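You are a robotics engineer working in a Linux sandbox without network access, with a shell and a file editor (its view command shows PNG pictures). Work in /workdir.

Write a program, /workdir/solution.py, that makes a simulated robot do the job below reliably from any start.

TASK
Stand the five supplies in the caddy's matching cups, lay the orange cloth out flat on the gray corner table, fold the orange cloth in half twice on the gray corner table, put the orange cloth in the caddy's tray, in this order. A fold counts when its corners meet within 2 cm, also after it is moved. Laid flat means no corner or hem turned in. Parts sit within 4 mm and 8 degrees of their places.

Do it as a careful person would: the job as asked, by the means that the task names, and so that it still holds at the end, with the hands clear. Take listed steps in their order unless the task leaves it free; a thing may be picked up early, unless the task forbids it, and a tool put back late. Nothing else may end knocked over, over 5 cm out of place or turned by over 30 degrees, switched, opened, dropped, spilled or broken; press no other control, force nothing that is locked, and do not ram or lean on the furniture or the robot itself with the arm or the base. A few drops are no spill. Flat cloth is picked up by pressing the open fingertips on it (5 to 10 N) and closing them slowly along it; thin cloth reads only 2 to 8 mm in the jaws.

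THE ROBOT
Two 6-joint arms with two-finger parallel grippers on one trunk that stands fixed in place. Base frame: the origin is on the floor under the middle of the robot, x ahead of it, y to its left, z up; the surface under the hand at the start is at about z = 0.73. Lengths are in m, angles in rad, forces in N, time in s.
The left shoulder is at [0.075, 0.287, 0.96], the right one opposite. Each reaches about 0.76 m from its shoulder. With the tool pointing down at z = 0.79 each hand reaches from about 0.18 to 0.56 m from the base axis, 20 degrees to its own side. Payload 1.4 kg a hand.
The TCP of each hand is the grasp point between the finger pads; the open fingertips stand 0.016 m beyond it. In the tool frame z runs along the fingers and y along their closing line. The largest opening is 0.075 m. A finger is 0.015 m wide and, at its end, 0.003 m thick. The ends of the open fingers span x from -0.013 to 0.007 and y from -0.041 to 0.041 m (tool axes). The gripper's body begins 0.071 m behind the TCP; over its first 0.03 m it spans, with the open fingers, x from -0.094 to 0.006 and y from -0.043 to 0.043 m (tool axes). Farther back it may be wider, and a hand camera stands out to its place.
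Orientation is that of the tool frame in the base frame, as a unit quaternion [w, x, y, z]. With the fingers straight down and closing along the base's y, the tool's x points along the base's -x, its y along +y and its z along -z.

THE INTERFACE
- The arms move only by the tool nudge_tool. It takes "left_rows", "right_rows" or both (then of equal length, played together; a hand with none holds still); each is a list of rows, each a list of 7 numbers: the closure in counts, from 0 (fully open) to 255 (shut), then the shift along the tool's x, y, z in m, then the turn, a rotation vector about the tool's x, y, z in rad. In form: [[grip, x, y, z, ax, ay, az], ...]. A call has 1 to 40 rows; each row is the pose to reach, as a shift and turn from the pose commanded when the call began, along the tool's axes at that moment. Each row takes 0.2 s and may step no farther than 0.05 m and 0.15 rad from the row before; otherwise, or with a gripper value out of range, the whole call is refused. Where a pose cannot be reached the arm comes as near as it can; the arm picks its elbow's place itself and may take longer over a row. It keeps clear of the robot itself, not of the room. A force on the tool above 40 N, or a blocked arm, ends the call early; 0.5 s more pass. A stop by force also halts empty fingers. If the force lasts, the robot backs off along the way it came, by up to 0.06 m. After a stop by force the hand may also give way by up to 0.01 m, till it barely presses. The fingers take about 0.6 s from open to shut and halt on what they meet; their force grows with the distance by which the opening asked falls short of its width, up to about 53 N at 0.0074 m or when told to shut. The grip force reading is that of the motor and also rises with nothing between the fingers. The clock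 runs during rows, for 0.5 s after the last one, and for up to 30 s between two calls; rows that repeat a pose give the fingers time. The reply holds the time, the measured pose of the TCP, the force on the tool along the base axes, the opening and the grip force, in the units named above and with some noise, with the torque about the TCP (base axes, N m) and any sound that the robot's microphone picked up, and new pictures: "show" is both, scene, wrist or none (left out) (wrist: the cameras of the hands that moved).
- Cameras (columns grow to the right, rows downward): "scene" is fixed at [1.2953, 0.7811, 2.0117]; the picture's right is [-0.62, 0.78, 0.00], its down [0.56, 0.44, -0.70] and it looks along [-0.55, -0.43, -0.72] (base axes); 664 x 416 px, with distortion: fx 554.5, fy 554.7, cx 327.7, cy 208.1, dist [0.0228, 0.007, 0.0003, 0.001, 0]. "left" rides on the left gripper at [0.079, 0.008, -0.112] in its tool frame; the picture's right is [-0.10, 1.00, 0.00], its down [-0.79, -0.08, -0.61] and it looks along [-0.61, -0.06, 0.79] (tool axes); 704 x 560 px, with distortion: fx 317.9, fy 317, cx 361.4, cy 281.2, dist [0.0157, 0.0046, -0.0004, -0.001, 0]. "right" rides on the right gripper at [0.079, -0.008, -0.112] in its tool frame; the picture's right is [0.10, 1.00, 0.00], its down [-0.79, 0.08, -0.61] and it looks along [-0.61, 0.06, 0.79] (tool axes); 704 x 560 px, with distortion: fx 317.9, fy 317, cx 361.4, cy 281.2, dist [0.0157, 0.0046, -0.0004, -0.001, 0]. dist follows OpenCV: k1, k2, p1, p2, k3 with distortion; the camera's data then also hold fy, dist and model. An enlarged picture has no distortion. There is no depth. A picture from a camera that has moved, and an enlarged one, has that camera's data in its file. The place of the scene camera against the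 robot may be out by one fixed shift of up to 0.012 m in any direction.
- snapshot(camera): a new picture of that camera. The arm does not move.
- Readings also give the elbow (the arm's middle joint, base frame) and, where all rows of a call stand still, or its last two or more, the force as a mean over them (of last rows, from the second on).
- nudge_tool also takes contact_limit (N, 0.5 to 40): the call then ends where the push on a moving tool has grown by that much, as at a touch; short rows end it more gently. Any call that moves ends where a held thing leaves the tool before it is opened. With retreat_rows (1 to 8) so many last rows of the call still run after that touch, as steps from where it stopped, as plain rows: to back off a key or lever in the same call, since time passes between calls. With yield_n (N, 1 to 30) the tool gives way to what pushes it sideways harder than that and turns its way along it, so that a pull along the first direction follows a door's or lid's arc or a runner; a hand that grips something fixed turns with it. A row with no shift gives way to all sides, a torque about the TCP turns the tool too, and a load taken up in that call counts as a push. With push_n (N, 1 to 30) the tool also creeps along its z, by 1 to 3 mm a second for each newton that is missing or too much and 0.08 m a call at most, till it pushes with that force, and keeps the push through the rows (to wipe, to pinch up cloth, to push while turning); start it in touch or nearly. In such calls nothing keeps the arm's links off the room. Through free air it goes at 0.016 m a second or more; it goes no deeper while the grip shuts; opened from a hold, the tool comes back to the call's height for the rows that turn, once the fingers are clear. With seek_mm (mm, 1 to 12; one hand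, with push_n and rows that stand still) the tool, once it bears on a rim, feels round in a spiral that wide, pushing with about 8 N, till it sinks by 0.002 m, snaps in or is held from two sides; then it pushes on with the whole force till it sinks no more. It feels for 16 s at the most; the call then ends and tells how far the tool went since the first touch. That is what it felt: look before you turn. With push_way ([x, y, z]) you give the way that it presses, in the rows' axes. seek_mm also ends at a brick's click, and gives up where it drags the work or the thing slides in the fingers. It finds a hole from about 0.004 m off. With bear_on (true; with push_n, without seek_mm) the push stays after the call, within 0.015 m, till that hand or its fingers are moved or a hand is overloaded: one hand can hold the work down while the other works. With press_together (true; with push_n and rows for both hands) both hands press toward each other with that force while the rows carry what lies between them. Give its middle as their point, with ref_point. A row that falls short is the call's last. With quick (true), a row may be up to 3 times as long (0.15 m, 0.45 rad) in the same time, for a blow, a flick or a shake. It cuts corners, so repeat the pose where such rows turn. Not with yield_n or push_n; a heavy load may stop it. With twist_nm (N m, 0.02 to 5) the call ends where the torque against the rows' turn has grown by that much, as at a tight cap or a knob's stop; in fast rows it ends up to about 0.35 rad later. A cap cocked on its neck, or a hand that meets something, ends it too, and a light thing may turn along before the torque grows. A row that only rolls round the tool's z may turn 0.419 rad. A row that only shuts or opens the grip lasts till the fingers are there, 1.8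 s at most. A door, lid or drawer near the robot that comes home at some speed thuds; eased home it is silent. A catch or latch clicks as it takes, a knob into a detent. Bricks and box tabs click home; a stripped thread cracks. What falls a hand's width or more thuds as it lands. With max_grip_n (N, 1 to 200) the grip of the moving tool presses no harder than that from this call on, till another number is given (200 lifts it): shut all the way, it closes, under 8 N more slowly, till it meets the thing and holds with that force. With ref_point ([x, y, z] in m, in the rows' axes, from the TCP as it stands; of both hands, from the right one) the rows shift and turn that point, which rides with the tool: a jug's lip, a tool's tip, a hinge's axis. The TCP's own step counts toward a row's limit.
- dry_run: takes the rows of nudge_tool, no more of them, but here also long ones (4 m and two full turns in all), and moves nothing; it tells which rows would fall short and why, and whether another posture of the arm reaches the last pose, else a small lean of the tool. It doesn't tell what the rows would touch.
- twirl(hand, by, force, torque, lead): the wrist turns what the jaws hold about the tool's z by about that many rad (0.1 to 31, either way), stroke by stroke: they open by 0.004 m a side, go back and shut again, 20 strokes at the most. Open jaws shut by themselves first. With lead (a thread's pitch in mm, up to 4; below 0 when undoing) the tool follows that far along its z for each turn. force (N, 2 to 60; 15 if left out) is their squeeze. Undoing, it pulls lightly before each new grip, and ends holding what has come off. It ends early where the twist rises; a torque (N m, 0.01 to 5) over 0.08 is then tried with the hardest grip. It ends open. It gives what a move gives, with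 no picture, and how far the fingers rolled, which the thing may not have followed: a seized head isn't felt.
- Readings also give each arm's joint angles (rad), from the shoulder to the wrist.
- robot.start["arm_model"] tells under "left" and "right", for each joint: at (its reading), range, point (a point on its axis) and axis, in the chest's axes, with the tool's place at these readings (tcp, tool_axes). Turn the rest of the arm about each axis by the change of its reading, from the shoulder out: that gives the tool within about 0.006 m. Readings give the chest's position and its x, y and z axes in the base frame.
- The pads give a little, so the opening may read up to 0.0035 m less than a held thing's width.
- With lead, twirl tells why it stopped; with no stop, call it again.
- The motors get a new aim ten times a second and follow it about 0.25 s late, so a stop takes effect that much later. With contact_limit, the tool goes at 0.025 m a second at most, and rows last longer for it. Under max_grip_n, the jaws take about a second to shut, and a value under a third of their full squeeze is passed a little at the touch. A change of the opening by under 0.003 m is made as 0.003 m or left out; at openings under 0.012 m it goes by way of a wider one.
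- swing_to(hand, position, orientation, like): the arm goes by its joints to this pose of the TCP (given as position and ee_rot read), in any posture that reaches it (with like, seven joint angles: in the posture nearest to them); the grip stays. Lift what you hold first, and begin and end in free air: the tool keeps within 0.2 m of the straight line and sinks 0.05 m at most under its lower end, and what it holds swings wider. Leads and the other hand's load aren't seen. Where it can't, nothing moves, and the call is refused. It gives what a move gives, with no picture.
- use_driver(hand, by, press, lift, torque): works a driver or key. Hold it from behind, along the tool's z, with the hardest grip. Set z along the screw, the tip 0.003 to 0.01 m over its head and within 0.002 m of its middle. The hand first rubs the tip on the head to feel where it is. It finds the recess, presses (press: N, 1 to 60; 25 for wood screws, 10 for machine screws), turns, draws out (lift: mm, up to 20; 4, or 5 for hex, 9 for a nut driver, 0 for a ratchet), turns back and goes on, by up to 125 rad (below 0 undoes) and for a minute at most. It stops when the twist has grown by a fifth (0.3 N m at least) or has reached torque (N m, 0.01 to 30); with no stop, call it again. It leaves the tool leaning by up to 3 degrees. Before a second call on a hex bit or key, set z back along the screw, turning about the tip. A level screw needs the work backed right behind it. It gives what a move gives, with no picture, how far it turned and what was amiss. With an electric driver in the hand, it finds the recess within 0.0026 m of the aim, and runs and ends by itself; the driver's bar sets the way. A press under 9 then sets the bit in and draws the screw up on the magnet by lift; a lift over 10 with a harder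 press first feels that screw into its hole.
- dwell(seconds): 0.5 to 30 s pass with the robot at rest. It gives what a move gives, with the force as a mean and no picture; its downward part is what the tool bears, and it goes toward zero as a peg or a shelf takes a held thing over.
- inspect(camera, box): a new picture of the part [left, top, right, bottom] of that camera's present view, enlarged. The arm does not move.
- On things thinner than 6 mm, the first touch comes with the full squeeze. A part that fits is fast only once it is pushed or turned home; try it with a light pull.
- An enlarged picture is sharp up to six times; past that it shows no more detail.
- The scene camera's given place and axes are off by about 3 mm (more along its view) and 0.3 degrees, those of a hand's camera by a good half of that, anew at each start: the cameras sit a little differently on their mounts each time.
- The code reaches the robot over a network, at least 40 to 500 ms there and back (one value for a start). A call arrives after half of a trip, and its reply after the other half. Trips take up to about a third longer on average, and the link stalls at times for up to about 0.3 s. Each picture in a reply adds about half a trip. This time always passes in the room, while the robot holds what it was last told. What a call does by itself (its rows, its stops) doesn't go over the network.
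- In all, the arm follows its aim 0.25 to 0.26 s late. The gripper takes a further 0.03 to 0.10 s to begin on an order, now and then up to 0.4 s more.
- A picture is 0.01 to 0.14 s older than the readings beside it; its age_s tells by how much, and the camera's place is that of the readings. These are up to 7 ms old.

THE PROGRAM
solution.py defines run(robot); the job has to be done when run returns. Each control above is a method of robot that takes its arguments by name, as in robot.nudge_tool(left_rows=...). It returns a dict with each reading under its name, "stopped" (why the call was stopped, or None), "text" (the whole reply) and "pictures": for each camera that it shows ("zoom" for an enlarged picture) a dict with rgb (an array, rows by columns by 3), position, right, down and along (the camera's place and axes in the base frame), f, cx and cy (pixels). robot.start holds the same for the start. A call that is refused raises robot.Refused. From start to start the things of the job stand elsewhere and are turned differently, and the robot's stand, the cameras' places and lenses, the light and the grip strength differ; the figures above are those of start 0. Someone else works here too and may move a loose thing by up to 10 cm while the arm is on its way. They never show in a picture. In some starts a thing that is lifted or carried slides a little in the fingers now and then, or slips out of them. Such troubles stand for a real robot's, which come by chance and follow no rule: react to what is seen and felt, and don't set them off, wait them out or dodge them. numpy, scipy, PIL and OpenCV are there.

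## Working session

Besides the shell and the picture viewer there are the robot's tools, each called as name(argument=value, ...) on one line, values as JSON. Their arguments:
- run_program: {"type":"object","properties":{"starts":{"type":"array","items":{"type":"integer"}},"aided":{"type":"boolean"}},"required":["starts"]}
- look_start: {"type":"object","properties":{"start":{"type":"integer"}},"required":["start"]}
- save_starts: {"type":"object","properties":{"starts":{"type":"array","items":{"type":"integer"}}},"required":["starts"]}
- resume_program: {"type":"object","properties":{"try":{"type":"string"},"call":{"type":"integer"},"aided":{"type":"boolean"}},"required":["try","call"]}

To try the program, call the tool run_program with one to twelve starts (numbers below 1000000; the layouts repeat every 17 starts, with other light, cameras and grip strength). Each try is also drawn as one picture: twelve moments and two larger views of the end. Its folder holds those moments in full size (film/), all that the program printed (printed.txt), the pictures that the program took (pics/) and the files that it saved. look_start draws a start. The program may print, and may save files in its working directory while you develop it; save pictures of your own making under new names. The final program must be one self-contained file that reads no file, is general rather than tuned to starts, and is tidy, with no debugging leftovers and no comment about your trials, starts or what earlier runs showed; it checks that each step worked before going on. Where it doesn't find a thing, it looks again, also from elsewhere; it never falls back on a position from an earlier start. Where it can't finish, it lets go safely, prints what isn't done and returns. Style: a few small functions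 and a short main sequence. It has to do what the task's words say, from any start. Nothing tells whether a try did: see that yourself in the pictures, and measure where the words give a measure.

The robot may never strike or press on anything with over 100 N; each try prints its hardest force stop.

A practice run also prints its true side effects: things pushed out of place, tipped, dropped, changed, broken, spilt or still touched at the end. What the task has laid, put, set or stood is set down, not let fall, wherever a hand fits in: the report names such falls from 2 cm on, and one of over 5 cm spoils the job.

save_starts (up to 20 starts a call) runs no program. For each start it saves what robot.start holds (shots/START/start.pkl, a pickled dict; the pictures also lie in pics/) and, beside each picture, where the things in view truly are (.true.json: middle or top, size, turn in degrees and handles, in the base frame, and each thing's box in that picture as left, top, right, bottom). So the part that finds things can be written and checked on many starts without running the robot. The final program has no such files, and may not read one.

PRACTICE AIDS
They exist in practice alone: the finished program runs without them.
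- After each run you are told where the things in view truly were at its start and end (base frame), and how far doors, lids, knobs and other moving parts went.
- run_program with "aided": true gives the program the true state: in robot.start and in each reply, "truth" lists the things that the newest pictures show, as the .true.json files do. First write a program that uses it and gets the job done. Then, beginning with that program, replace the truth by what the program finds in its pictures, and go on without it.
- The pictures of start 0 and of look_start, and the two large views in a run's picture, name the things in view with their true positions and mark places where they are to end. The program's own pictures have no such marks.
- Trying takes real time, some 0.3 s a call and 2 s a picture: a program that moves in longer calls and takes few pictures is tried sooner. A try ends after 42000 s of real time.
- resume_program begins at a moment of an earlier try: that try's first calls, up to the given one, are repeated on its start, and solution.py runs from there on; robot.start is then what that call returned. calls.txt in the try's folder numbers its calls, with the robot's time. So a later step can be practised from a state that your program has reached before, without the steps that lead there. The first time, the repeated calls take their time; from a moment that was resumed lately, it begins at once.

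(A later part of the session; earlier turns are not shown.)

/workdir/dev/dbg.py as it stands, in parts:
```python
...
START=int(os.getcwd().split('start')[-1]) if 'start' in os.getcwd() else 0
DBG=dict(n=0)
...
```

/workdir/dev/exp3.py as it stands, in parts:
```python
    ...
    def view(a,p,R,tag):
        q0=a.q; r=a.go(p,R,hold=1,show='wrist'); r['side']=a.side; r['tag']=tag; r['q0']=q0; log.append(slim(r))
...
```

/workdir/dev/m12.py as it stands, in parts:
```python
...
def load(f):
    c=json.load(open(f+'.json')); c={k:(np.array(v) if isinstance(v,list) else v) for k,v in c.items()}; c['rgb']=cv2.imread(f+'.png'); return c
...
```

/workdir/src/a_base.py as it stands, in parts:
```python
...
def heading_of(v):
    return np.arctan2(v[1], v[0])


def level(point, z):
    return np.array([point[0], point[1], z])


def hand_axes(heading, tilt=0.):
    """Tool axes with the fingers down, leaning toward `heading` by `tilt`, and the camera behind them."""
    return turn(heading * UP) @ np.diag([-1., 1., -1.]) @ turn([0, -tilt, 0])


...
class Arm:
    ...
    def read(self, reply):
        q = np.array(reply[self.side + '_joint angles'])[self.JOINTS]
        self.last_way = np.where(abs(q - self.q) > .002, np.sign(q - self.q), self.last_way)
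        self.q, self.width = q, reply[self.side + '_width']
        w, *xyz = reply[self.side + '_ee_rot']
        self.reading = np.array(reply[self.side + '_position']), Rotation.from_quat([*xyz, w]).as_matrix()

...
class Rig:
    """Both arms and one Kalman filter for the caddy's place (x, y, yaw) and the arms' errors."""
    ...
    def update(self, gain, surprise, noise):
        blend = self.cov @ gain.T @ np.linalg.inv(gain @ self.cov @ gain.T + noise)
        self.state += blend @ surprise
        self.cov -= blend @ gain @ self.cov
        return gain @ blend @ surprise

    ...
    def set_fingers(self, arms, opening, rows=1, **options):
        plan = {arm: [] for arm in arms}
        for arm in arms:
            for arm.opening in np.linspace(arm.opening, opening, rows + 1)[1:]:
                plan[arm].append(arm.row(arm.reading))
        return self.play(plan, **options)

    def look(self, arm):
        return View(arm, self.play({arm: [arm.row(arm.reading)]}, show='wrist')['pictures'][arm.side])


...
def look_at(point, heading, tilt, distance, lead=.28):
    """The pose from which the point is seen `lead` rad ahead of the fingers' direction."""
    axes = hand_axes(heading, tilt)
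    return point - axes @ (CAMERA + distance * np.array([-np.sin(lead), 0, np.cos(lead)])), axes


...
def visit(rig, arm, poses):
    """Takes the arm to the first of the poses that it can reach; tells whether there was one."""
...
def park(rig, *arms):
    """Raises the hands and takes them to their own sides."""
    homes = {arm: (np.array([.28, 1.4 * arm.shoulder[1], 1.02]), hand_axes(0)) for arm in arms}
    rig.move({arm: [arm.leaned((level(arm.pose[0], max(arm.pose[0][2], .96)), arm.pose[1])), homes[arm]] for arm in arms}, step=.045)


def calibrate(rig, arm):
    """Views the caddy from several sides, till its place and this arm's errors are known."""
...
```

```bash
cd /workdir; cat src/a_base.py
```

```text
"""Stands five supplies in a caddy's cups, lays a cloth flat, folds it twice and puts it in the caddy's tray.

Everything is found with the hand cameras. The caddy doubles as the calibration target of both arms.
A pose is a pair (position, axes as the columns of a matrix) in the base frame.
"""
import itertools

import cv2
import numpy as np
from scipy.ndimage import gaussian_filter1d, map_coordinates
from scipy.optimize import least_squares
from scipy.spatial import cKDTree
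from scipy.spatial.transform import Rotation

TABLE = .73
UP = np.array([0., 0., 1.])
FULL_OPENING = .075
FINGERTIP = .016
CAMERA = np.array([.079, 0, -.112])
HUES = dict(red=(2, 14), orange=(26, 11), yellow=(52, 12), green=(125, 38),
            teal=(186, 17), blue=(218, 16), purple=(266, 24))


class Failed(Exception):
    """A step did not work."""


# ---------------------------------------------------------------- geometry

def turn(vector):
    return Rotation.from_rotvec(vector).as_matrix()


def turn_of(matrix):
    return Rotation.from_matrix(matrix).as_rotvec()


def norm(v):
    return np.linalg.norm(v, axis=-1)


def unit(v):
    return v / (norm(v)[..., None] + 1e-12)


def way(heading):
    return np.array([np.cos(heading), np.sin(heading), 0.])


def heading_of(v):
    return np.arctan2(v[1], v[0])


def level(point, z):
    return np.array([point[0], point[1], z])


def hand_axes(heading, tilt=0.):
    """Tool axes with the fingers down, leaning toward `heading` by `tilt`, and the camera behind them."""
    return turn(heading * UP) @ np.diag([-1., 1., -1.]) @ turn([0, -tilt, 0])


def twisted(pose, twist):
    return pose[0] + twist[:3], turn(twist[3:]) @ pose[1]


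def between(a, b, share):
    return a[0] + share * (b[0] - a[0]), a[1] @ turn(share * turn_of(a[1].T @ b[1]))


def lever(point, pivot):
    """Maps a small shift and turn about `pivot` to the twist that it gives at `point`."""
    return np.block([[np.eye(3), np.cross(point - pivot, np.eye(3))], [np.zeros((3, 3)), np.eye(3)]])


def cross_entropy(score, mean, cov, floor, rounds, count=600):
    """Maximises score(samples, round) by refitting a Gaussian to its best samples."""
    rng = np.random.default_rng(0)
    for step in range(rounds):
        samples = rng.multivariate_normal(mean, cov, count)
        best = samples[np.argsort(-score(samples, step))[:count // 25]]
        mean, cov = best.mean(0), 1.5 * np.cov(best.T) + np.diag(np.square(floor))
    return mean


# ---------------------------------------------------------------- the robot

class Arm:
    """One arm: its kinematics, its latest readings and how far these are from the truth."""
    JOINTS = [0, 1, 3, 4, 5, 6]
    MASSES = np.array([1.4, 1., .45, .4, .7])
    SAG = np.array([0, .4, .4, 8, 13, 0]) * 1e-3
    STIFFNESS = np.array([80, 80, 80, 20, 10, 10])
    BACKLASH = np.array([1.7, .4, 0, .3, .5, .8]) * 1e-3

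    def __init__(self, side, start, errors):
        model, chest = start['arm_model'][side], np.array(start['chest position'])
        self.side, self.errors = side, errors
        self.zero, self.limits, points, axes = (np.array(model[k])[self.JOINTS] for k in ('at', 'range', 'point', 'axis'))
        self.points, self.axes = points + chest, unit(axes)
        self.tool = model['tcp'] + chest, Rotation.from_matrix(np.transpose(model['tool_axes'])).as_matrix()
        self.limits[2, 0] = .25  # keeps the elbow from straightening
        self.shoulder, self.opening = self.points[0], FULL_OPENING
        self.q, self.last_way = self.zero, np.zeros(6)
        self.read(start)

    def read(self, reply):
        q = np.array(reply[self.side + '_joint angles'])[self.JOINTS]
        self.last_way = np.where(abs(q - self.q) > .002, np.sign(q - self.q), self.last_way)
        self.q, self.width = q, reply[self.side + '_width']
        w, *xyz = reply[self.side + '_ee_rot']
        self.reading = np.array(reply[self.side + '_position']), Rotation.from_quat([*xyz, w]).as_matrix()

    def chain(self, q):
        """The tool's pose, and a point on and the direction of each joint's axis."""
        axes, shift, points, lines = np.eye(3), np.zeros(3), [], []
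        for line, point, angle in zip(self.axes, self.points, q - self.zero):
            points.append(axes @ point + shift)
            lines.append(axes @ line)
            axes = axes @ cv2.Rodrigues(line * angle)[0]
            shift = points[-1] - axes @ point
        return (axes @ self.tool[0] + shift, axes @ self.tool[1]), np.array(points), np.array(lines)

    def solve(self, pose, q=None, margin=.07):
        """Joint angles near q that reach the pose, or None."""
        q = self.q if q is None else q
        for _ in range(25):
            (p, axes), points, lines = self.chain(q)
            miss = np.r_[pose[0] - p, cv2.Rodrigues(pose[1] @ axes.T)[0].ravel()]
            if abs(miss).max() < 5e-4:
                return q
            jacobian = np.c_[np.cross(lines, p - points), lines]
            step = np.linalg.solve(jacobian @ jacobian.T + 2e-4 * np.eye(6), jacobian @ miss)
            q = np.clip(q + step * min(1, .6 / abs(step).max()), self.limits[:, 0] + margin, self.limits[:, 1] - margin)
        return None

    def can_follow(self, poses, q=None):
        """Whether straight moves through the poses stay in reach."""
        q = self.solve(poses[0], q, 0)
        for a, b in zip(poses, poses[1:]):
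            count = 1 + int(norm(b[0] - a[0]) / .08 + norm(turn_of(a[1].T @ b[1])) / .5)
            for k in range(count):
                q = q if q is None else self.solve(between(a, b, (k + 1) / count), q)
        return q is not None

    def leaned(self, pose):
        """The pose with the fingers swung outward just enough to be in reach."""
        axis = np.cross(way(heading_of(pose[0] - self.shoulder)), UP)
        options = ((pose[0], turn(angle * axis) @ pose[1]) for angle in np.arange(0, 1, .1))
        return next((option for option in options if self.solve(option, margin=.13) is not None), pose)

    def straining(self, force):
        """The reading to aim for so that the soft joints push on what the fingertips touch with this force."""
        (p, axes), points, lines = self.chain(self.q)
        torques = np.cross(lines, p + FINGERTIP * axes[:, 2] - points) @ force
        q, turned = self.chain(self.q + torques / self.STIFFNESS)[0]
        return self.reading[0] + q - p, turned @ axes.T @ self.reading[1]

    def error_model(self, q):
        """The twist from read to true pose is known + gain @ errors (joint offsets, then the arm's seat)."""
        (p, axes), points, lines = self.chain(q)
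        jacobian = np.c_[np.cross(lines, p - points), lines].T
        centres = np.array([points[1:3].mean(0), points[2:4].mean(0), points[4], points[5], p + axes @ [-.03, 0, -.09]])
        load = [(np.cross(centres[max(j - 1, 0):] - points[j], -9.81 * UP) @ lines[j]) @ self.MASSES[max(j - 1, 0):]
                for j in range(6)]
        return jacobian @ (self.SAG * load - self.BACKLASH * self.last_way), np.c_[jacobian, lever(p, self.shoulder)]

    def error_at(self, q):
        known, gain = self.error_model(q)
        return known + gain @ self.errors

    @property
    def pose(self):
        return twisted(self.reading, self.error_at(self.q))

    def readings_for(self, poses):
        """What the readings will be when the tool truly is at these poses."""
        q, result = self.q, []
        for pose in poses:
            solved = self.solve(twisted(pose, -self.error_at(q)), q, 0)
            q = q if solved is None else solved
            result.append(twisted(pose, -self.error_at(q)))
        return result

    def row(self, reading):
        p, axes = self.reading
        closure = 255 * np.clip(1 - self.opening / FULL_OPENING, 0, 1)
        return [float(x) for x in (closure, *(axes.T @ (reading[0] - p)), *turn_of(axes.T @ reading[1]))]


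class Rig:
    """Both arms and one Kalman filter for the caddy's place (x, y, yaw) and the arms' errors."""
    ARM_SPREAD = [.012, .012, .012, .04, .04, .045, .015, .01, .006, .012, .018, .012]

    def __init__(self, robot):
        self.robot = robot
        self.state = np.zeros(27)
        self.cov = np.diag(np.r_[.02, .02, .1, self.ARM_SPREAD, self.ARM_SPREAD]) ** 2
        self.slots = dict(left=slice(3, 15), right=slice(15, 27))
        self.left, self.right = self.arms = [Arm(side, robot.start, self.state[slot]) for side, slot in self.slots.items()]
        for arm in self.arms:  # the tool's position, unlike its axes, is read to some millimetres
            self.update(self.gain(arm, arm.error_model(arm.q)[1])[:3], np.zeros(3), np.eye(3) * .006 ** 2)

    def gain(self, arm, part):
        whole = np.zeros((6, 27))
        whole[:, self.slots[arm.side]] = part
        return whole

    def update(self, gain, surprise, noise):
        blend = self.cov @ gain.T @ np.linalg.inv(gain @ self.cov @ gain.T + noise)
        self.state += blend @ surprise
        self.cov -= blend @ gain @ self.cov
        return gain @ blend @ surprise

    @property
    def caddy(self):
        return level(self.state, TABLE), turn(self.state[2] * UP)

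    def call(self, control, **arguments):
        reply = getattr(self.robot, control)(**arguments)
        for arm in self.arms:
            arm.read(reply)
        return reply

    def play(self, rows, **options):
        return self.call('nudge_tool', **{arm.side + '_rows': r for arm, r in rows.items()}, **options)

    def move(self, paths, step=.035, **options):
        """Takes each arm through its list of poses, all in step. Returns why that was cut short, or None."""
        marks = {arm: [arm.reading] + arm.readings_for(poses) for arm, poses in paths.items()}
        tracks = {arm: [] for arm in paths}
        for legs in zip(*(zip(m, m[1:]) for m in marks.values())):
            count = 1 + int(max(max(norm(b[0] - a[0]) / step, norm(turn_of(a[1].T @ b[1])) / .12) for a, b in legs))
            for arm, (a, b) in zip(paths, legs):
                tracks[arm] += [between(a, b, (k + 1) / count) for k in range(count)]
        for first in range(0, len(tracks[arm]), 36):
            rows = {arm: [arm.row(r) for r in track[first:first + 36]] for arm, track in tracks.items()}
            stopped = self.play(rows, **options)['stopped']
            if stopped or any(norm(arm.reading[0] - track[:first + 36][-1][0]) > .03 for arm, track in tracks.items()):
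                return stopped or 'fell short'

    def settle(self, targets, within=.002, tries=4):
        """Repeats small moves till the soft arms have truly arrived."""
        for _ in range(tries):
            off = {arm: [pose] for arm, pose in targets.items()
                   if norm(arm.pose[0] - pose[0]) + .06 * norm(turn_of(arm.pose[1].T @ pose[1])) > within}
            if off:
                self.move(off, step=.02)

    def press(self, arms, force):
        """Bears down with so many newtons more; a negative force eases off again."""
        aims = {arm: arm.straining(-force * UP) for arm in arms}
        return self.play({arm: [arm.row(between(arm.reading, aims[arm], k / 4)) for k in (1, 2, 3, 4)] for arm in arms})

    def set_fingers(self, arms, opening, rows=1, **options):
        plan = {arm: [] for arm in arms}
        for arm in arms:
            for arm.opening in np.linspace(arm.opening, opening, rows + 1)[1:]:
                plan[arm].append(arm.row(arm.reading))
        return self.play(plan, **options)

    def look(self, arm):
        return View(arm, self.play({arm: [arm.row(arm.reading)]}, show='wrist')['pictures'][arm.side])


class View:
    """A hand camera's picture, undistorted, with the hand's pose and a mask of what the hand leaves free."""
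    FINGER = np.array([(.005, 0, .017), (.005, .003, .017), (-.013, .003, .017), (-.013, 0, .017), (.007, 0, -.06),
                       (.007, .025, -.052), (.007, .025, -.07), (-.098, 0, -.046), (-.098, .02, -.046)])
    BODY = np.array(list(itertools.product((-.098, .007), (-.045, .045), (-.061, -.1))))

    def __init__(self, arm, picture):
        self.arm, self.reading, self.error = arm, arm.reading, arm.error_model(arm.q)
        self.correction, self.maps = np.zeros(6), {}
        p, axes = arm.reading
        self.mount = (picture['position'] - p) @ axes, axes.T @ np.transpose([picture[k] for k in ('right', 'down', 'along')])
        self.lens = np.array([[picture['f'], 0, picture['cx'] - .5],
                              [0, picture.get('fy', picture['f']), picture['cy'] - .5], [0, 0, 1]])
        self.rgb, self.free = (cv2.undistort(image, self.lens, np.array(picture.get('dist', [0.] * 5)))
                               for image in (picture['rgb'], np.ones(picture['rgb'].shape[:2], np.uint8)))
        finger = self.FINGER + [0, arm.width / 2, 0]
        for part in finger, finger * [1, -1, 1], self.BODY:
            self.hide(part)
        self.free = cv2.erode(self.free, np.ones((5, 5), np.uint8), borderValue=0)

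    def hide(self, local):
        cv2.fillConvexPoly(self.free, cv2.convexHull(self.pixels(local).round().astype(np.int32)), 0)

    @property
    def pose(self):
        return twisted(self.reading, self.error[0] + self.error[1] @ self.arm.errors + self.correction)

    @property
    def eye(self):
        p, axes = self.pose
        return p + axes @ self.mount[0]

    def pixels(self, local):
        seen = (local - self.mount[0]) @ self.mount[1] @ self.lens.T
        return seen[..., :2] / np.maximum(seen[..., 2:], .01)

    def project(self, points):
        p, axes = self.pose
        return self.pixels((points - p) @ axes)

    def ground(self, pixels, z=TABLE):
        """Where the pixels' rays meet the level plane at height z."""
        rays = np.c_[pixels, np.ones(len(pixels))] @ (self.pose[1] @ self.mount[1] @ np.linalg.inv(self.lens)).T
        return self.eye + rays * (z - self.eye[2]) / np.minimum(rays[:, 2:], -.05)

    def colour(self, name):
        """How surely each pixel has the named colour, from 0 to 1."""
        if name not in self.maps:
            smooth = cv2.GaussianBlur(self.rgb, (0, 0), .7).astype(np.float32) / 255
            h, s, v = cv2.split(cv2.cvtColor(smooth, cv2.COLOR_RGB2HSV))
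            if name == 'white':
                share = np.clip((v - .5) / .3, 0, 1) * np.clip((.3 - s) / .1, 0, 1)
            else:
                hue, spread = HUES[name]
                share = np.exp(-(((h - hue + 180) % 360 - 180) / spread) ** 4)
                share *= np.clip((s - (.4 if name == 'orange' else .15)) / .2, 0, 1) * np.clip(v / .08 - .5, 0, 1)
            self.maps[name] = share
        return self.maps[name] * self.free


def sample(image, pixels):
    return map_coordinates(image, np.moveaxis(pixels[..., ::-1], -1, 0), order=1)


def plane(z, cell, low=(.1, -.9), high=(.9, .75)):
    """A grid of points on a level plane; its rows run along x."""
    x, y = np.meshgrid(np.arange(low[0], high[0], cell), np.arange(low[1], high[1], cell), indexing='ij')
    return np.stack([x, y, np.full_like(x, z)], -1)


def look_at(point, heading, tilt, distance, lead=.28):
    """The pose from which the point is seen `lead` rad ahead of the fingers' direction."""
    axes = hand_axes(heading, tilt)
    return point - axes @ (CAMERA + distance * np.array([-np.sin(lead), 0, np.cos(lead)])), axes


# ---------------------------------------------------------------- the caddy

CUPS = dict(blue=(.0915, .0125), red=(.057, .010), yellow=(.012, .023), purple=(-.0375, .0145), white=(-.084, .020))
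CUP_ROW, RIM, FLOOR = .102, .024, .004
PLATE, TRAY_END = (.107, .135), .065
CONTRAST = dict(green=(-.5, 1, -.5), blue=(0, -.7, 1), red=(1, -1, 0), yellow=(1, 0, -.3),
                purple=(.5, -.7, .7), white=(.5, 0, .5))


def caddy_outline(eye):
    """Points, tangents and colours of the caddy's silhouette and cup rims seen from `eye`, all in its own frame."""
    (x, y), found = PLATE, []
    corners = np.array([(-x, -y, 0), (x, -y, 0), (x, TRAY_END, 0), (x, y, 0), (-x, y, 0), (-x, TRAY_END, 0), (-x, -y, 0)])
    for a, b, height in zip(corners, corners[1:], (RIM, RIM, FLOOR, FLOOR, FLOOR, RIM)):
        along = unit(b - a)
        facing = (eye - a) @ np.cross(along, UP) > 0
        for point in a + np.arange(.015, norm(b - a) - .01, .008)[:, None] * along:
            if not (facing and point[1] == -y and abs(point[0]) < .07):  # the label breaks this edge
                found.append((point + UP * (.0015 if facing else height - .0005), along, 'green'))
    for name, (x, radius) in CUPS.items():
        for out in map(way, np.arange(20) * np.pi / 10):
            found.append(([x, CUP_ROW, RIM - .0005] + out * (radius + .0011), np.cross(UP, out), name))
    return map(np.array, zip(*found))


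def search_caddy(view):
    """The caddy's rough x, y and yaw by matching its plan against the view, and how well that matches."""
    cell = .005
    grid = plane(TABLE + .015, cell)
    pixels = view.project(grid)
    layers = [2 * view.colour('green') - view.free, sum(view.colour(name) for name in CUPS if name != 'white')]
    seen = np.float32([sample(layer, pixels) for layer in layers])
    patch, results = plane(0, cell, (-.2, -.2), (.2025, .2025)), []
    for yaw in np.arange(-np.pi, np.pi, .07):
        x, y, _ = np.moveaxis(patch @ turn(yaw * UP), -1, 0)
        outside = np.maximum(abs(x) - PLATE[0], abs(y) - PLATE[1])
        cups = np.any([np.hypot(x - at, y - CUP_ROW) < radius + .008 for at, radius in CUPS.values()], 0)
        plan = np.float32([(outside < 0) * ~cups * 1. - (outside > 0) * (outside < .025), 3. * cups])
        match = sum(cv2.filter2D(a, -1, b, borderType=cv2.BORDER_CONSTANT) for a, b in zip(seen, plan))
        results.append((match.max() / (outside < 0).sum(), *grid.reshape(-1, 3)[match.argmax(), :2], yaw))
    return max(results)


def fit_caddy(view, caddy, cov):
    """The twist of the hand that lays the caddy's outline on the picture, and its covariance; or None."""
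    origin, axes = caddy
    p, hand = view.pose
    points, tangents, names = caddy_outline((view.eye - origin) @ axes)
    points, tangents, edge = points @ axes.T + origin, tangents @ axes.T, names == 'green'

    def seen(places, twists):
        return view.pixels((places - p - twists[..., None, :3]) @ turn(twists[..., 3:]) @ hand)

    across = .006 * np.cross(tangents[edge], UP)

    def overlap(twists, step):
        blur = lambda image: cv2.GaussianBlur(image, (0, 0), max(6 - step, 1.5))
        green = blur(view.colour('green') - .5 * view.free)
        total = (sample(green, seen(points[edge] - across, twists)) - sample(green, seen(points[edge] + across, twists))).sum(1)
        for name in CUPS:
            total += sample(blur(view.colour(name)), seen(points[names == name], twists)).sum(1) * (.6 if name == 'white' else 2)
        return total - .5 * (twists @ np.linalg.inv(cov) * twists).sum(1)

    twist = cross_entropy(overlap, np.zeros(6), cov, [.0007] * 3 + [.002] * 3, 8)
    weights, prior = np.array([CONTRAST[name] for name in names]), np.linalg.cholesky(np.linalg.inv(4 * cov)).T
    for reach in 6, 4, 3, 2.5:
        at = seen(points, twist)
        along = unit(seen(points + 1e-4 * tangents, twist) - at)
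        targets, normals, ok = trace(view, at, along, weights, reach, ridge=~edge)

        def misses(x):
            return ((seen(points, x) - targets) * normals).sum(1)[ok]

        fit = least_squares(lambda x: np.r_[misses(x), .5 * prior @ x], twist, loss='cauchy', f_scale=max(.4, reach / 8), x_scale=.01)
        twist = fit.x
    good = abs(misses(twist)) < 1.2
    if good.sum() < max(35, .45 * (sample(view.free, at) > .9).sum()) or (~edge[ok] & good).sum() < 12:
        return None
    return twist, .6 ** 2 * np.linalg.inv(fit.jac.T @ fit.jac)


def trace(view, at, along, weights, reach, ridge=False):
    """Looks across each point of an outline for the nearby falling edge (or ridge) of a weighted colour channel."""
    normals = along[:, ::-1] * [-1, 1]
    offsets = np.arange(-reach - 4, reach + 4.01, .125)
    line = at[:, None] + normals[:, None] * offsets[:, None]
    image = view.rgb.astype(np.float32)
    values = sum(cv2.remap(image, np.float32(line + k * along[:, None]), None, cv2.INTER_CUBIC) for k in (-1, 0, 1)) / 3
    values = (values * np.reshape(weights, (-1, 1, 3))).sum(2)
    strength = np.where(np.reshape(ridge, (-1, 1)), -64 * gaussian_filter1d(values, 10, order=2),
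                        -8 * gaussian_filter1d(values, 7, order=1))[:, 32:-32]
    best = strength.argmax(1)
    ok = (strength.max(1) > 3) & (best > 0) & (best < strength.shape[1] - 1) & (sample(view.free, line).min(1) > 0)
    return at + normals * offsets[32 + best, None], normals, ok


def sight_caddy(rig, view):
    """Refines the filter and the view's own pose by the caddy in it, searching anew if that has moved."""
    noise = np.diag([.001] * 3 + [.0025] * 3) ** 2
    place, cov = rig.state[:3], rig.cov.copy()
    for anew in (False, True) if place.any() else (True,):
        if anew:
            match, *place = search_caddy(view)
            if match < .3:
                return False
            cov[:3], cov[:, :3] = 0, 0
            cov[:3, :3] = np.diag([.012, .012, .07]) ** 2
        origin, gain = level(place, TABLE), rig.gain(view.arm, view.error[1])
        gain[:, :3] = -lever(view.pose[0], origin)[:, [0, 1, 5]]
        expected = gain @ cov @ gain.T + noise
        fit = fit_caddy(view, (origin, turn(place[2] * UP)), expected + 4 * noise)
        if fit and (anew or fit[0] @ np.linalg.solve(expected + fit[1], fit[0]) < 40):
            rig.state[:3], rig.cov = place, cov
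            view.correction = fit[0] - rig.update(gain, fit[0], noise + fit[1])
            return True
    return False


def visit(rig, arm, poses):
    """Takes the arm to the first of the poses that it can reach; tells whether there was one."""
    for pose in poses:
        if min(pose[0][0], (pose[0] + pose[1] @ CAMERA)[0] + .03) > .21 and arm.can_follow([arm.pose, pose]):
            rig.move({arm: [pose, pose]}, step=.045)
            return True
    return False


def park(rig, *arms):
    """Raises the hands and takes them to their own sides."""
    homes = {arm: (np.array([.28, 1.4 * arm.shoulder[1], 1.02]), hand_axes(0)) for arm in arms}
    rig.move({arm: [arm.leaned((level(arm.pose[0], max(arm.pose[0][2], .96)), arm.pose[1])), homes[arm]] for arm in arms}, step=.045)


def calibrate(rig, arm):
    """Views the caddy from several sides, till its place and this arm's errors are known."""
    sightings = 0
    for swing, tilt, shift in (0, .2, 0), (.9, .15, .15), (-.9, .15, -.15), (0, .6, .3), (.5, .45, -.3), (-.5, .45, 0), (0, 0, 0):
        point = rig.caddy[0] if rig.state[:3].any() else np.array([.42, -.18 + shift, TABLE])
        heading = heading_of(point - arm.shoulder)
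        if visit(rig, arm, (look_at(point, heading + swing * less, tilt + more, .37)
                            for less in (1, .6) for more in (0, .2, -.2, -.4, .4))):
            sightings += sight_caddy(rig, rig.look(arm))
        if sightings == 4:
            return
    if sightings < 2:
        raise Failed('the caddy was not found')
```

```bash
cd /workdir; cat dev/dbg.py; cat dev/exp4.py
```

```text
# ---- dev helpers
import os,pickle,time
np.set_printoptions(suppress=True,precision=3,linewidth=200)
START=int(os.getcwd().split('start')[-1]) if 'start' in os.getcwd() else 0
DBG=dict(n=0)
def tr(r,name): return next((t for t in r.get('truth',[]) if t['name']==name),None)
def zoom(rig,c,rad,name):
    robot=rig.robot
    if 's' not in DBG: DBG['s']=robot.start['pictures']['scene'] if 'scene' in robot.start.get('pictures',{}) else robot.snapshot(camera='scene')['pictures']['scene']
    p=DBG['s']; d=np.array(c)-p['position']; z=d@p['along']; u=np.array([p['f']*(d@p['right'])/z+p['cx'],p['f']*(d@p['down'])/z+p['cy']]); w=rad*p['f']/z
    H,W=p['rgb'].shape[:2]; u=np.clip(u,[w*1.3,w*.82],[W-1-w*1.3,H-1-w*.82])
    r=robot.inspect(camera='scene',box=[int(b) for b in(u[0]-w*1.3,u[1]-w*.82,u[0]+w*1.3,u[1]+w*.82)])
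    DBG['n']+=1; cv2.imwrite('z%02d_%s.jpg'%(DBG['n'],name),r['pictures']['zoom']['rgb'][...,::-1]); return r
def keep(view,name):
    DBG['n']+=1; cv2.imwrite('z%02d_%s.jpg'%(DBG['n'],name),view.rgb[...,::-1])
def gaps(r):
    t=tr(r,'orange cloth')
    if not t: return None
    C=np.array(t['own_corners']); return [int(1e3*norm(C[i]-C[j])) for i,j in((0,1),(2,3),(1,2),(0,3),(0,2),(1,3))]
_call=Rig.call
def _logged(self,control,**k):
    r=_call(self,control,**k); DBG['c']=DBG.get('c',0)+1; DBG['r']=r
    opts={a:(len(b) if a.endswith('rows') else np.round(b,2).tolist() if isinstance(b,list) else b) for a,b in k.items()}
    extra={a:b for a,b in r.items() if not a.startswith(('left','right','chest','stopped in')) and a not in('t','text','truth','pictures','stopped')}
    with open('trace.txt','a') as f:
        print(DBG['c'],r['t'],opts,*[f"| {a.side[0]} {a.pose[0]} q{a.q.round(2)} w{a.width} F{r[a.side+'_wrist_force']}" for a in self.arms if a.side+'_rows' in k],[l for l in r['text'].split('\n') if not l.startswith(('left_','right_','chest','t:','truth')) and 'png' not in l and 'joints allow' not in l and l] or '',file=f)
    #with open('texts.txt','a') as f: print(DBG['c'],[l for l in r['text'].split('\n') if not l.startswith(('left_','right_','chest','t:','truth'))],'\n',file=f)
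    return r
Rig.call=_logged

def cloth_outline(view):
    outlines,_=cv2.findContours(np.uint8(view.colour('orange')>.5),cv2.RETR_EXTERNAL,cv2.CHAIN_APPROX_NONE)
    px=max(outlines,key=cv2.contourArea)[:,0].astype(float)
    return view.ground(px,TABLE+.002), sample(cv2.erode(view.free,np.ones((7,7),np.uint8)),px)>0
def quad(P):
    box=cv2.boxPoints(cv2.minAreaRect(np.float32(P[:,:2]*1000)))/1000; c=box.mean(0)
    u,v=unit(box[1]-box[0]),unit(box[2]-box[1])
    if abs(u[0])<abs(v[0]): u,v=v,u
    u*=np.sign(u[0]); v*=np.sign(v[1])
    return np.array([P[np.argmax(P[:,:2]@(a*u+b*v))] for a,b in((-1,-1),(1,-1),(1,1),(-1,1))])  # NR FR FL NL
def survey(rig,c,name):
    L=rig.left; rig.set_fingers([L],0)
    visit(rig,L,(look_at(c,h,t,.45,.42) for t in(0,.15,-.15,.3) for h in(0,.5,-.5,1,-1)))
    r=rig.play({L:[L.row(L.reading)]},show='wrist'); v=View(L,r['pictures']['left']); keep(v,name)
    C=quad(cloth_outline(v)[0]); print(name,'sides',(1e3*norm(C-np.roll(C,-1,0))).round(),'gaps',gaps(r),'t',r['t'])
    return C
def tip_pose(p,heading,tilt,h=0):
    R=hand_axes(heading,tilt); return level(p,TABLE+h)-R@[.005 if tilt>.1 else -.002,0,FINGERTIP],R
def pinch(rig,S,opening,force=7,rows=10):
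    arms=list(S); rig.set_fingers(arms,opening)
    st=rig.move({a:[a.leaned(tip_pose(*S[a],.1)),tip_pose(*S[a],.02)] for a in arms}); rig.settle({a:tip_pose(*S[a],.008) for a in arms},.003,3)
    err=lambda:[(turn(-S[a][1]*UP)@(a.pose[0]-tip_pose(*S[a])[0])*1e3).round().astype(int).tolist() for a in arms]
    rig.move({a:[tip_pose(*S[a],0)] for a in arms},step=.004); e0=err()
    r=rig.press(arms,force); e1=err()
    r=rig.set_fingers(arms,0,rows); r=rig.set_fingers(arms,0,2)
    print(' pinch',st or '',e0,e1,err(),'F',[r[a.side+'_wrist_force'][2] for a in arms],'w',[a.width for a in arms],end=' ')
    rig.press(arms,-force)
def drape(rig,S,centre,rot,drag,name,H=.18,travel=.21):
    R_,L_=rig.right,rig.left; arms=[R_,L_]; mid=(S[R_][0]+S[L_][0])/2; half=(S[L_][0]-S[R_][0])/2; half=half-unit(half)*.003
    def at(c,r,h): return {a:a.leaned(tip_pose(c+s*turn(r*UP)@half,S[a][1]+r,S[a][2],h)) for a,s in((R_,-1),(L_,1))}
    def go(L,**k):
        st=rig.move({a:[x[a] for x in L] for a in arms},**k)
        if st: print('STOP',st)
    go([at(mid,0,H/2),at(mid,0,H)],step=.02); zoom(rig,mid+[0,0,.05],.25,name+'_up')
    d=unit(np.cross(UP,turn(rot*UP)@half))*drag; st=centre-d*travel
    go([at(mid+(st-mid)*k,rot*k,H) for k in(.25,.5,.75,1,1)],step=.025)
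    go([at(st+d*travel*k,rot,h) for k,h in((.3,H-.045),(.9,.025),(1,.01))],step=.015)
    rig.settle(at(centre,rot,.005),.004,1); zoom(rig,centre-d*.07,.2,name+'_down')
    rig.set_fingers(arms,.025,4); go([at(centre+d*.005,rot,.1)],step=.02)
def run(robot):
    k=START//17; rig=Rig(robot); R_,L_=rig.right,rig.left; t0=time.time()
    rig.set_fingers(rig.arms,0); park(rig,L_,R_); calibrate(rig,R_); park(rig,R_); calibrate(rig,L_)
    C=survey(rig,np.array([.44,.3,TABLE]),'flat')
    a,b=(C[0]+C[1])/2,(C[2]+C[3])/2; v=unit(b-a); h=heading_of(v); inset=.012
    S={R_:(a+v*inset,h,.4),L_:(b-v*inset,h,.1)}
    pinch(rig,S,(.04,.03)[k%2],7); drape(rig,S,np.array([.29,.2,TABLE]),np.pi/2-h,1,'f1')
    park(rig,R_); C=survey(rig,np.array([.36,.2,TABLE]),'one')
    if norm(C[0]-C[1])>.2: return
    force=(7,14,4,22)[k%4]; print('force',force)
    T=[(1,.04,.02,.5,0),(0,.04,.008,.85,0),(1,.07,.02,.15,0),(0,.04,.008,.5,1)] if k<4 else [(0,.06,.015,.5,0),(1,.025,.012,.85,0),(0,.025,.004,.15,0),(1,.04,.012,.5,1)]
    for along,op,inset,f,foldside in T:
        a,b=(C[0],C[3]) if foldside else (C[1],C[2]); n=np.cross(unit(b-a),UP)*(1 if foldside else -1)
        p=a+(b-a)*f+n*inset; hd=heading_of(b-a)-along*np.pi/2
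        print('along',along,op,inset,'fold' if foldside else 'open',end=''); pinch(rig,{L_:(p,hd,0)},op,force)
        p0=L_.pose; rig.move({L_:[(p0[0]+.045*UP,p0[1])]}); print(L_.width); zoom(rig,p,.12,'try')
        rig.move({L_:[(p0[0]+.004*UP,p0[1])]}); rig.set_fingers([L_],op,3); rig.move({L_:[(p0[0]+.05*UP,p0[1])]})
    print('real',time.time()-t0)
```

View /workdir/start0/pics/000_scene.png

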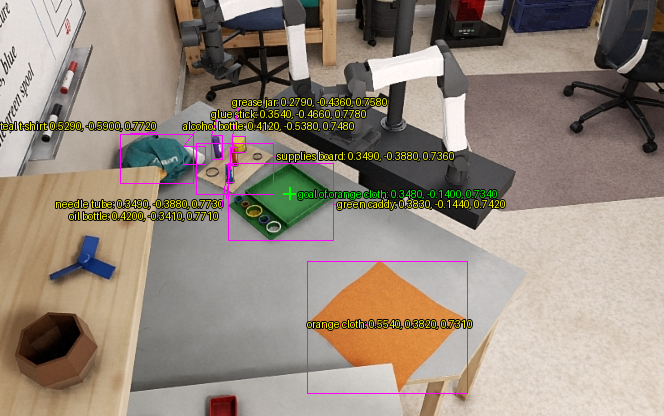

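```bash
cd /workdir; ls shots/0 shots/0/pics; python3 - <<'E'
import json,glob
t=json.load(open(glob.glob('shots/0/pics/*scene*.true.json')[0]))
print(json.dumps(t)[:3500])
E
cat dev/t1.py; cat dev/exp3.py; ls runs/005_start1
```

```text
shots/0:
pics
start.pkl

shots/0/pics:
000_left.json
000_left.png
000_left.true.json
000_right.json
000_right.png
000_right.true.json
000_scene.json
000_scene.png
000_scene.true.json
{"time_s": 0.0, "things": [{"name": "green caddy", "centre": [0.383, -0.144, 0.742], "size": [0.214, 0.27, 0.024], "yaw": -97.0, "tilt": 0, "foot_top_z": [0.73, 0.754], "box": [228, 163, 333, 240]}, {"name": "alcohol bottle", "centre": [0.412, -0.538, 0.748], "size": [0.036, 0.036, 0.095], "yaw": -1.0, "tilt": 90, "foot_top_z": [0.723, 0.773], "box": [183, 146, 205, 164]}, {"name": "glue stick", "centre": [0.354, -0.466, 0.778], "size": [0.025, 0.025, 0.085], "yaw": -104.0, "tilt": 0, "foot_top_z": [0.736, 0.821], "box": [211, 135, 222, 159]}, {"name": "grease jar", "centre": [0.279, -0.436, 0.758], "size": [0.042, 0.042, 0.045], "yaw": -84.0, "tilt": 0, "foot_top_z": [0.736, 0.781], "box": [232, 136, 245, 152]}, {"name": "needle tube", "centre": [0.349, -0.388, 0.773], "size": [0.016, 0.016, 0.075], "yaw": -84.0, "tilt": 0, "foot_top_z": [0.736, 0.811], "box": [230, 147, 237, 165]}, {"name": "oil bottle", "centre": [0.42, -0.341, 0.771], "size": [0.021, 0.021, 0.07], "yaw": -84.0, "tilt": 0, "foot_top_z": [0.736, 0.806], "box": [225, 164, 233, 182]}, {"name": "orange cloth", "centre": [0.554, 0.382, 0.731], "corners": [[0.387, 0.249, 0.731], [0.689, 0.22, 0.731], [0.709, 0.519, 0.714], [0.41, 0.551, 0.731]], "top_z": 0.732, "own_corners": [[0.41, 0.551, 0.731], [0.387, 0.249, 0.731], [0.689, 0.22, 0.731], [0.709, 0.519, 0.714]], "lies_open": 1.0, "box": [307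, 261, 467, 393]}, {"name": "gray corner table", "top": [0.456, -0.085, 0.73], "size": [1.0, 0.58], "yaw": -90.0}, {"name": "caddy's tray", "top": [0.348, -0.14, 0.734], "size": [0.206, 0.192], "yaw": -97.0}, {"name": "supplies board", "centre": [0.349, -0.388, 0.736], "size": [0.16, 0.23, 0.012], "yaw": -84.0, "tilt": 0, "foot_top_z": [0.73, 0.742], "box": [196, 143, 273, 194]}, {"name": "teal t-shirt", "centre": [0.529, -0.59, 0.772], "corners": [[0.443, -0.692, 0.777], [0.613, -0.693, 0.732], [0.61, -0.511, 0.768], [0.427, -0.523, 0.731]], "top_z": 0.855, "own_corners": [[0.434, -0.6, 0.732], [0.55, -0.577, 0.731], [0.434, -0.664, 0.74], [0.452, -0.527, 0.733]], "lies_open": 0.11, "neck": [0.613, -0.642, 0.74], "box": [120, 134, 193, 183]}]}
import sys,pickle,glob,time
sys.path.insert(0,'../src')
from a_base import *
np.set_printoptions(suppress=True,precision=1,linewidth=200)
class R: pass
for f in sorted(glob.glob('../runs/005*/log.pkl')):
    log=pickle.load(open(f,'rb')); r=R(); r.start=log[0]; rig=Rig(r)
    T={t['name']:t for t in log[0]['truth']}; t=T['green caddy']; print(f,t['centre'],t['yaw'])
    for e in log[1:]:
        s=e['side']
        for a in rig.arms: a.read(e)
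        a=getattr(rig,s); v=View(a,e['pictures'][s]); t0=time.time()
        p0=v.pose; ok=sight_caddy(rig,v); p1=v.pose
        print(s[0],e['tag'][:4],ok,'%.1fs'%(time.time()-t0),(rig.state[:2]-t['centre'][:2])*1e3,'%.1f'%(np.degrees(rig.state[2])-t['yaw']),'jump',np.r_[p1[0]-p0[0],turn_of(p1[1]@p0[1].T)]*1e3,'corr',v.correction*1e3)
    for a in rig.arms: print(a.errors*1e3)
import os
def wxyz(R): q=Rot.from_matrix(R).as_quat(); return [float(x) for x in (q[3],*q[:3])]
def swing(a,p,R): return a.read(a.robot.swing_to(hand=a.side,position=[float(x) for x in p],orientation=wxyz(R)))
def slim(r): return {k:v for k,v in r.items() if k not in('text',)}
def run(robot):
    s=int(os.getcwd().split('start')[-1]); t0=time.time()
    T={t['name']:t for t in robot.start['truth']}
    c=np.array(T['green caddy']['centre'])
    L,Rt=Arm(robot,'left'),Arm(robot,'right')
    log=[slim(robot.start)]; rng=np.random.default_rng(s)
    L.grip=Rt.grip=240
    def view(a,p,R,tag):
        q0=a.q; r=a.go(p,R,hold=1,show='wrist'); r['side']=a.side; r['tag']=tag; r['q0']=q0; log.append(slim(r))
    view(L,[0.30,0.3,1.02],DOWN,'cloth')
    view(Rt,[0.27,-0.52,1.0],DOWN,'survey'); view(Rt,[0.40,-0.33,0.98],tool(-1.4),'survey'); view(Rt,[0.30,-0.62,0.98],tool(0.9),'survey')
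    for a,n in((Rt,10),(L,8)):
        k=0
        while k<n:
            R=tool(rng.uniform(-1.8,1.8),rng.uniform(-0.3,0.7),rng.uniform(-.2,.2))
            p=np.array([rng.uniform(0.25,0.6),rng.uniform(-0.5,0.4),rng.uniform(0.84,0.98)])
            if (a is L and p[1]<-0.1): continue
            cam=p+R@[0.079,0,-0.112]
            if cam[0]<0.19 or (p[1]<c[1]-0.05 and p[2]<0.92): continue
            d=R.T@(c+[.04,0,0]-cam); al=np.array([-.61,0,.79]);dn=np.array([-.79,0,-.61])
            u,v=d[1]/(d@al),d@dn/(d@al)
            if d@al<0.1 or abs(u)>0.7 or not -0.55<v<-0.1: continue
            q=a.q;ok=True
            for t in np.linspace(0,1,8)[1:]:
                pp=a.p+t*(p-a.p)
                q=a.ik(pp,a.R@rv(t*logr(a.R.T@R)),q,0.1)
                if q is None or (pp[1]<c[1]-.12 and pp[2]<.92): ok=False;break
            if not ok: continue
            k+=1; view(a,p,R,'caddy')
        if a is Rt:
            if s in(1,2):
                p=np.array([.47,-.15,.86]);R=tool(.6); a.go(p+[0,0,.1],R); print(swing(a,p,R)['text'][:300]); qc=a.ik(p,R); fr=[(qc,slim(a.r))]
                for d in [1]*3+[-1]*8+[1]*8+[-2]*3+[3,-3,3,-3]:
                    q1=qc+d*.004*np.array([1,1,1,1.5,1.5,1.5]); p1,R1=a.fk(q1); p0,R0=a.fk(qc)
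                    do(a,a.rows(p1,R1,p0=p0,R0=R0)); qc=q1; fr.append((qc,slim(a.r)))
                a.read(robot.dwell(seconds=2)); fr.append((qc,slim(a.r)))
                pickle.dump(fr,open('fr.pkl','wb'))
            a.go([a.p[0],a.p[1],1.0],a.R); a.go([0.25,-0.45,1.0],DOWN)
            L.go([.35,.3,.97],tool(-1.2))
    pickle.dump(log,open('log.pkl','wb')); print('real',time.time()-t0)
calls.txt
film
film.png
fr.pkl
log.pkl
pics
printed.txt
solution.py
```

```bash
cd /workdir; python3 - <<'E'
import json,glob,pickle,cv2,numpy as np
for s in range(17):
    T={}
    for f in glob.glob(f'shots/{s}/pics/*.true.json'):
        for t in json.load(open(f))['things']: T[t['name']]=t
    o=[]
    for n in ['green caddy','alcohol bottle','glue stick','grease jar','needle tube','oil bottle','teal t-shirt']:
        t=T.get(n)
        if not t: o.append(n[:3]+' ?'); continue
        c=t['centre']; o.append(f"{n[:3]} {int(c[0]*1e3)},{int(c[1]*1e3)}"+(f",{int(c[2]*1e3)} T{t['tilt']} y{int(t['yaw'])}" if t.get('tilt') else '')+(f" y{int(t['yaw'])}" if n=='green caddy' else ''))
    print(s,' | '.join(o))
ims=[]
for f in sorted(glob.glob('runs/005*/log.pkl')):
    log=pickle.load(open(f,'rb'))
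    ims.append(np.hstack([cv2.resize(e['pictures']['right']['rgb'],None,fx=.6,fy=.6,interpolation=cv2.INTER_AREA) for e in log[1:] if e['tag']=='survey']))
cv2.imwrite('dev/s1.png',np.vstack(ims[:3])[...,::-1])
E
```

```text
0 gre 383,-144 y-97 | alc 412,-538,748 T90 y-1 | glu 354,-466 | gre 279,-436 | nee 349,-388 | oil 420,-341 | tea 529,-590
1 gre 437,-204 y-76 | alc 362,-483 | glu 363,-407 | gre 413,-549,756 T9 y-146 | nee 436,-451 | oil 513,-415 | tea 600,-661
2 gre 367,-240 y-72 | alc 320,-617 | glu 296,-568 | gre 224,-615,756 T11 y144 | nee 340,-543 | oil 422,-520 | tea 529,-731
3 gre 330,-234 y-78 | alc 491,-486,748 T90 y-91 | glu 310,-553 | gre 210,-584,756 T10 y16 | nee 299,-495 | oil 336,-634,740 T90 y-4 | tea 493,-696
4 gre 433,-77 y-71 | alc 362,-584,748 T90 y0 | glu 442,-556,743 T90 y-178 | gre 257,-513 | nee 360,-433 | oil 433,-389 | tea 564,-625
5 gre 367,-172 y-87 | alc 510,-393,748 T90 y-82 | glu 253,-408 | gre 258,-488 | nee 330,-444 | oil 318,-507 | tea 529,-661
6 gre 414,-76 y-111 | alc 546,-496,748 T90 y86 | glu 226,-506 | gre 313,-508,757 T15 y144 | nee 361,-420 | oil 436,-380 | tea 564,-625
7 gre 366,-118 y-70 | alc 396,-557 | glu 458,-519 | gre 238,-557 | nee 364,-444 | oil 344,-509 | tea 529,-661
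8 gre 349,-195 y-96 | alc 386,-565 | glu 220,-447 | gre 182,-560 | nee 295,-487 | oil 295,-611,740 T90 y4 | tea 493,-696
9 gre 370,-129 y-68 | alc 528,-440,748 T90 y-96 | glu 202,-548 | gre 289,-539,756 T13 y-14 | nee 337,-444 | oil 419,-560 | tea 529,-661
10 gre 381,-235 y-94 | alc 399,-608,748 T90 y179 | glu 190,-554 | gre 282,-534 | nee 325,-455 | oil 452,-471 | tea 529,-661
11 gre 324,-187 y-94 | alc 369,-512 | glu 241,-617,743 T90 y4 | gre 341,-571,756 T10 y-36 | nee 292,-477 | oil 428,-473 | tea ?
12 gre 464,-186 y-77 | alc 369,-441 | glu 429,-555 | gre 289,-508 | nee 414,-470 | oil 358,-530 | tea ?
13 gre 367,-285 y-89 | alc 394,-625 | glu 289,-628 | gre 463,-501 | nee 348,-511 | oil 492,-600,740 T90 y85 | tea 529,-731
14 gre 348,-216 y-102 | alc 397,-555 | glu 427,-509 | gre 197,-587,756 T10 y-108 | nee 290,-491 | oil 288,-569 | tea 493,-696
15 gre 416,-181 y-91 | alc 561,-471,748 T90 y-87 | glu 414,-514 | gre 304,-504,756 T11 y171 | nee 376,-409 | oil 489,-403 | tea ?
16 gre 476,-137 y-84 | alc 445,-456 | glu 274,-489 | gre 353,-423 | nee 428,-384 | oil 530,-358 | tea 600,-590
```

View /workdir/dev/s1.png

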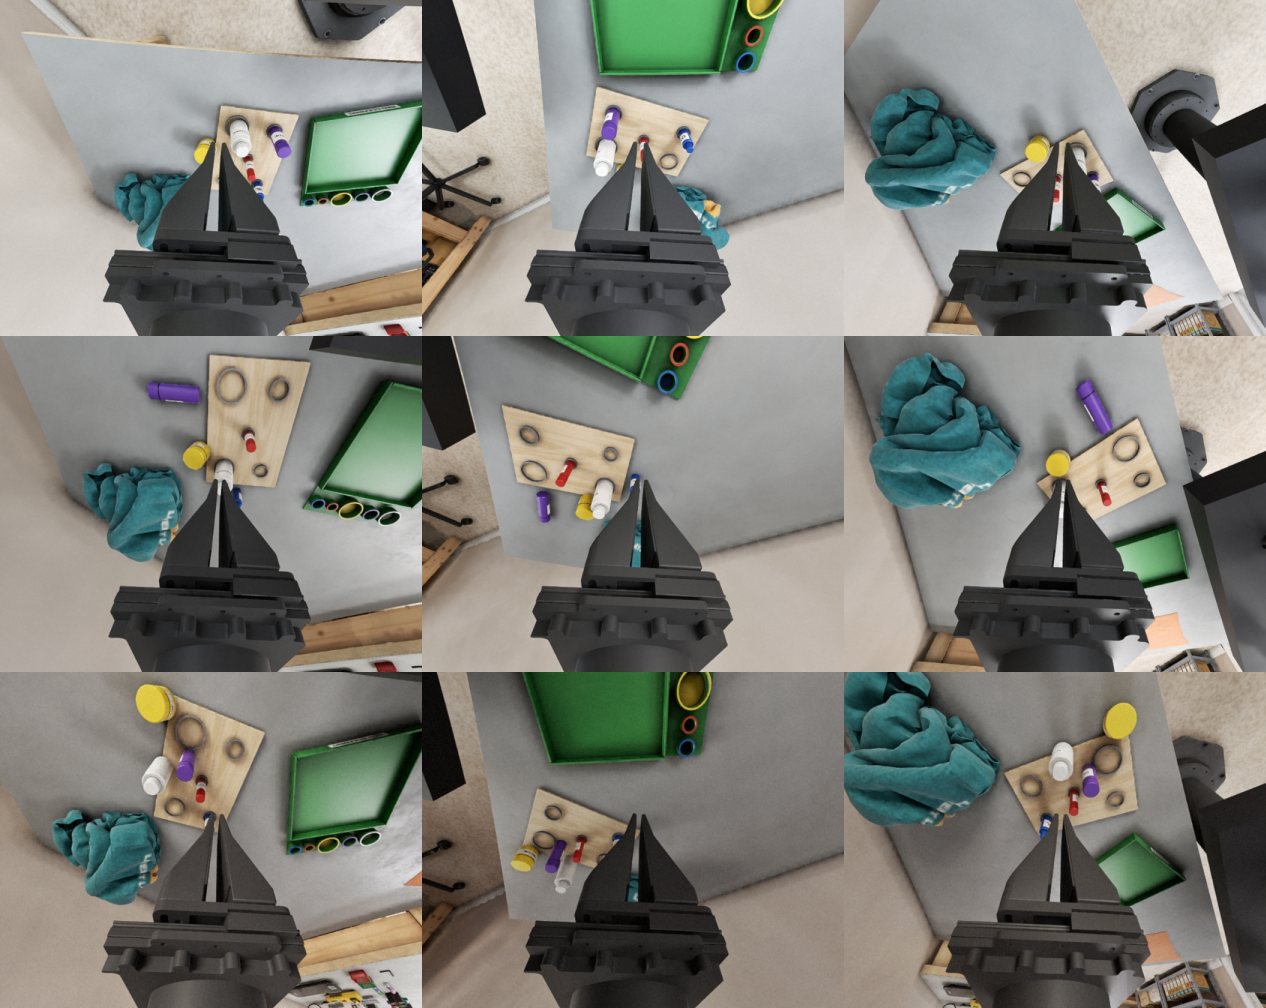

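```bash
cd /workdir; df -h . | tail -1; cat >> dev/dbg.py <<'E'
def dump(view,tag,**k):
    maps,view.maps=view.maps,{}
    with open('views.pkl','ab') as f: pickle.dump(dict(tag=tag,view=view.__dict__|dict(arm=view.arm.__dict__),truth=DBG['r'].get('truth'),**k),f)
    view.maps=maps
E
cat > dev/exp6.py <<'E'

NAMES=dict(white='alcohol bottle',purple='glue stick',yellow='grease jar',red='needle tube',blue='oil bottle')
def run(robot):
    rig=Rig(robot); R_,L_=rig.right,rig.left; t0=time.time(); T={t['name']:t for t in robot.start['truth']}
    rig.set_fingers(rig.arms,0); park(rig,L_,R_); calibrate(rig,R_)
    for x,y,h,t in (.36,-.52,-1.57,.25),(.46,-.5,-.46,.15),(.29,-.53,-.75,0),(.36,-.52,.6,.2):
        ok=visit(rig,R_,(look_at(np.array([x,y,.76]),h,t+m,d) for d in(.4,.35) for m in(0,.15,-.15,.3)))
        if not ok: print('no',x,y,h); continue
        v=rig.look(R_); dump(v,'survey',caddy=rig.state[:3].copy()); T.update({t['name']:t for t in DBG['r']['truth']})
    rig.set_fingers([R_],.06)
    for k,(c,n) in enumerate(NAMES.items()):
        if n not in T: continue
        t=T[n]
        if t['tilt']<5 and (k+START)%2 and START!=0: continue
        p=level(t['centre'],.875); h=heading_of(p-R_.shoulder)+(0,.8,-.8)[(k+START)%3]
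        if visit(rig,R_,((p,hand_axes(h*s+heading_of(p-R_.shoulder)*(1-s),m)) for s in(1,0) for m in(0,.2,.4,.6))):
            dump(rig.look(R_),c,caddy=rig.state[:3].copy())
    park(rig,R_); print('real',round(time.time()-t0),DBG['r']['t'])
E
cat src/a_base.py dev/dbg.py dev/exp6.py > solution.py; python3 -c "import ast;ast.parse(open('solution.py').read())"
```

```text
/dev/vda        252G  2.0G   80G   3% /
```

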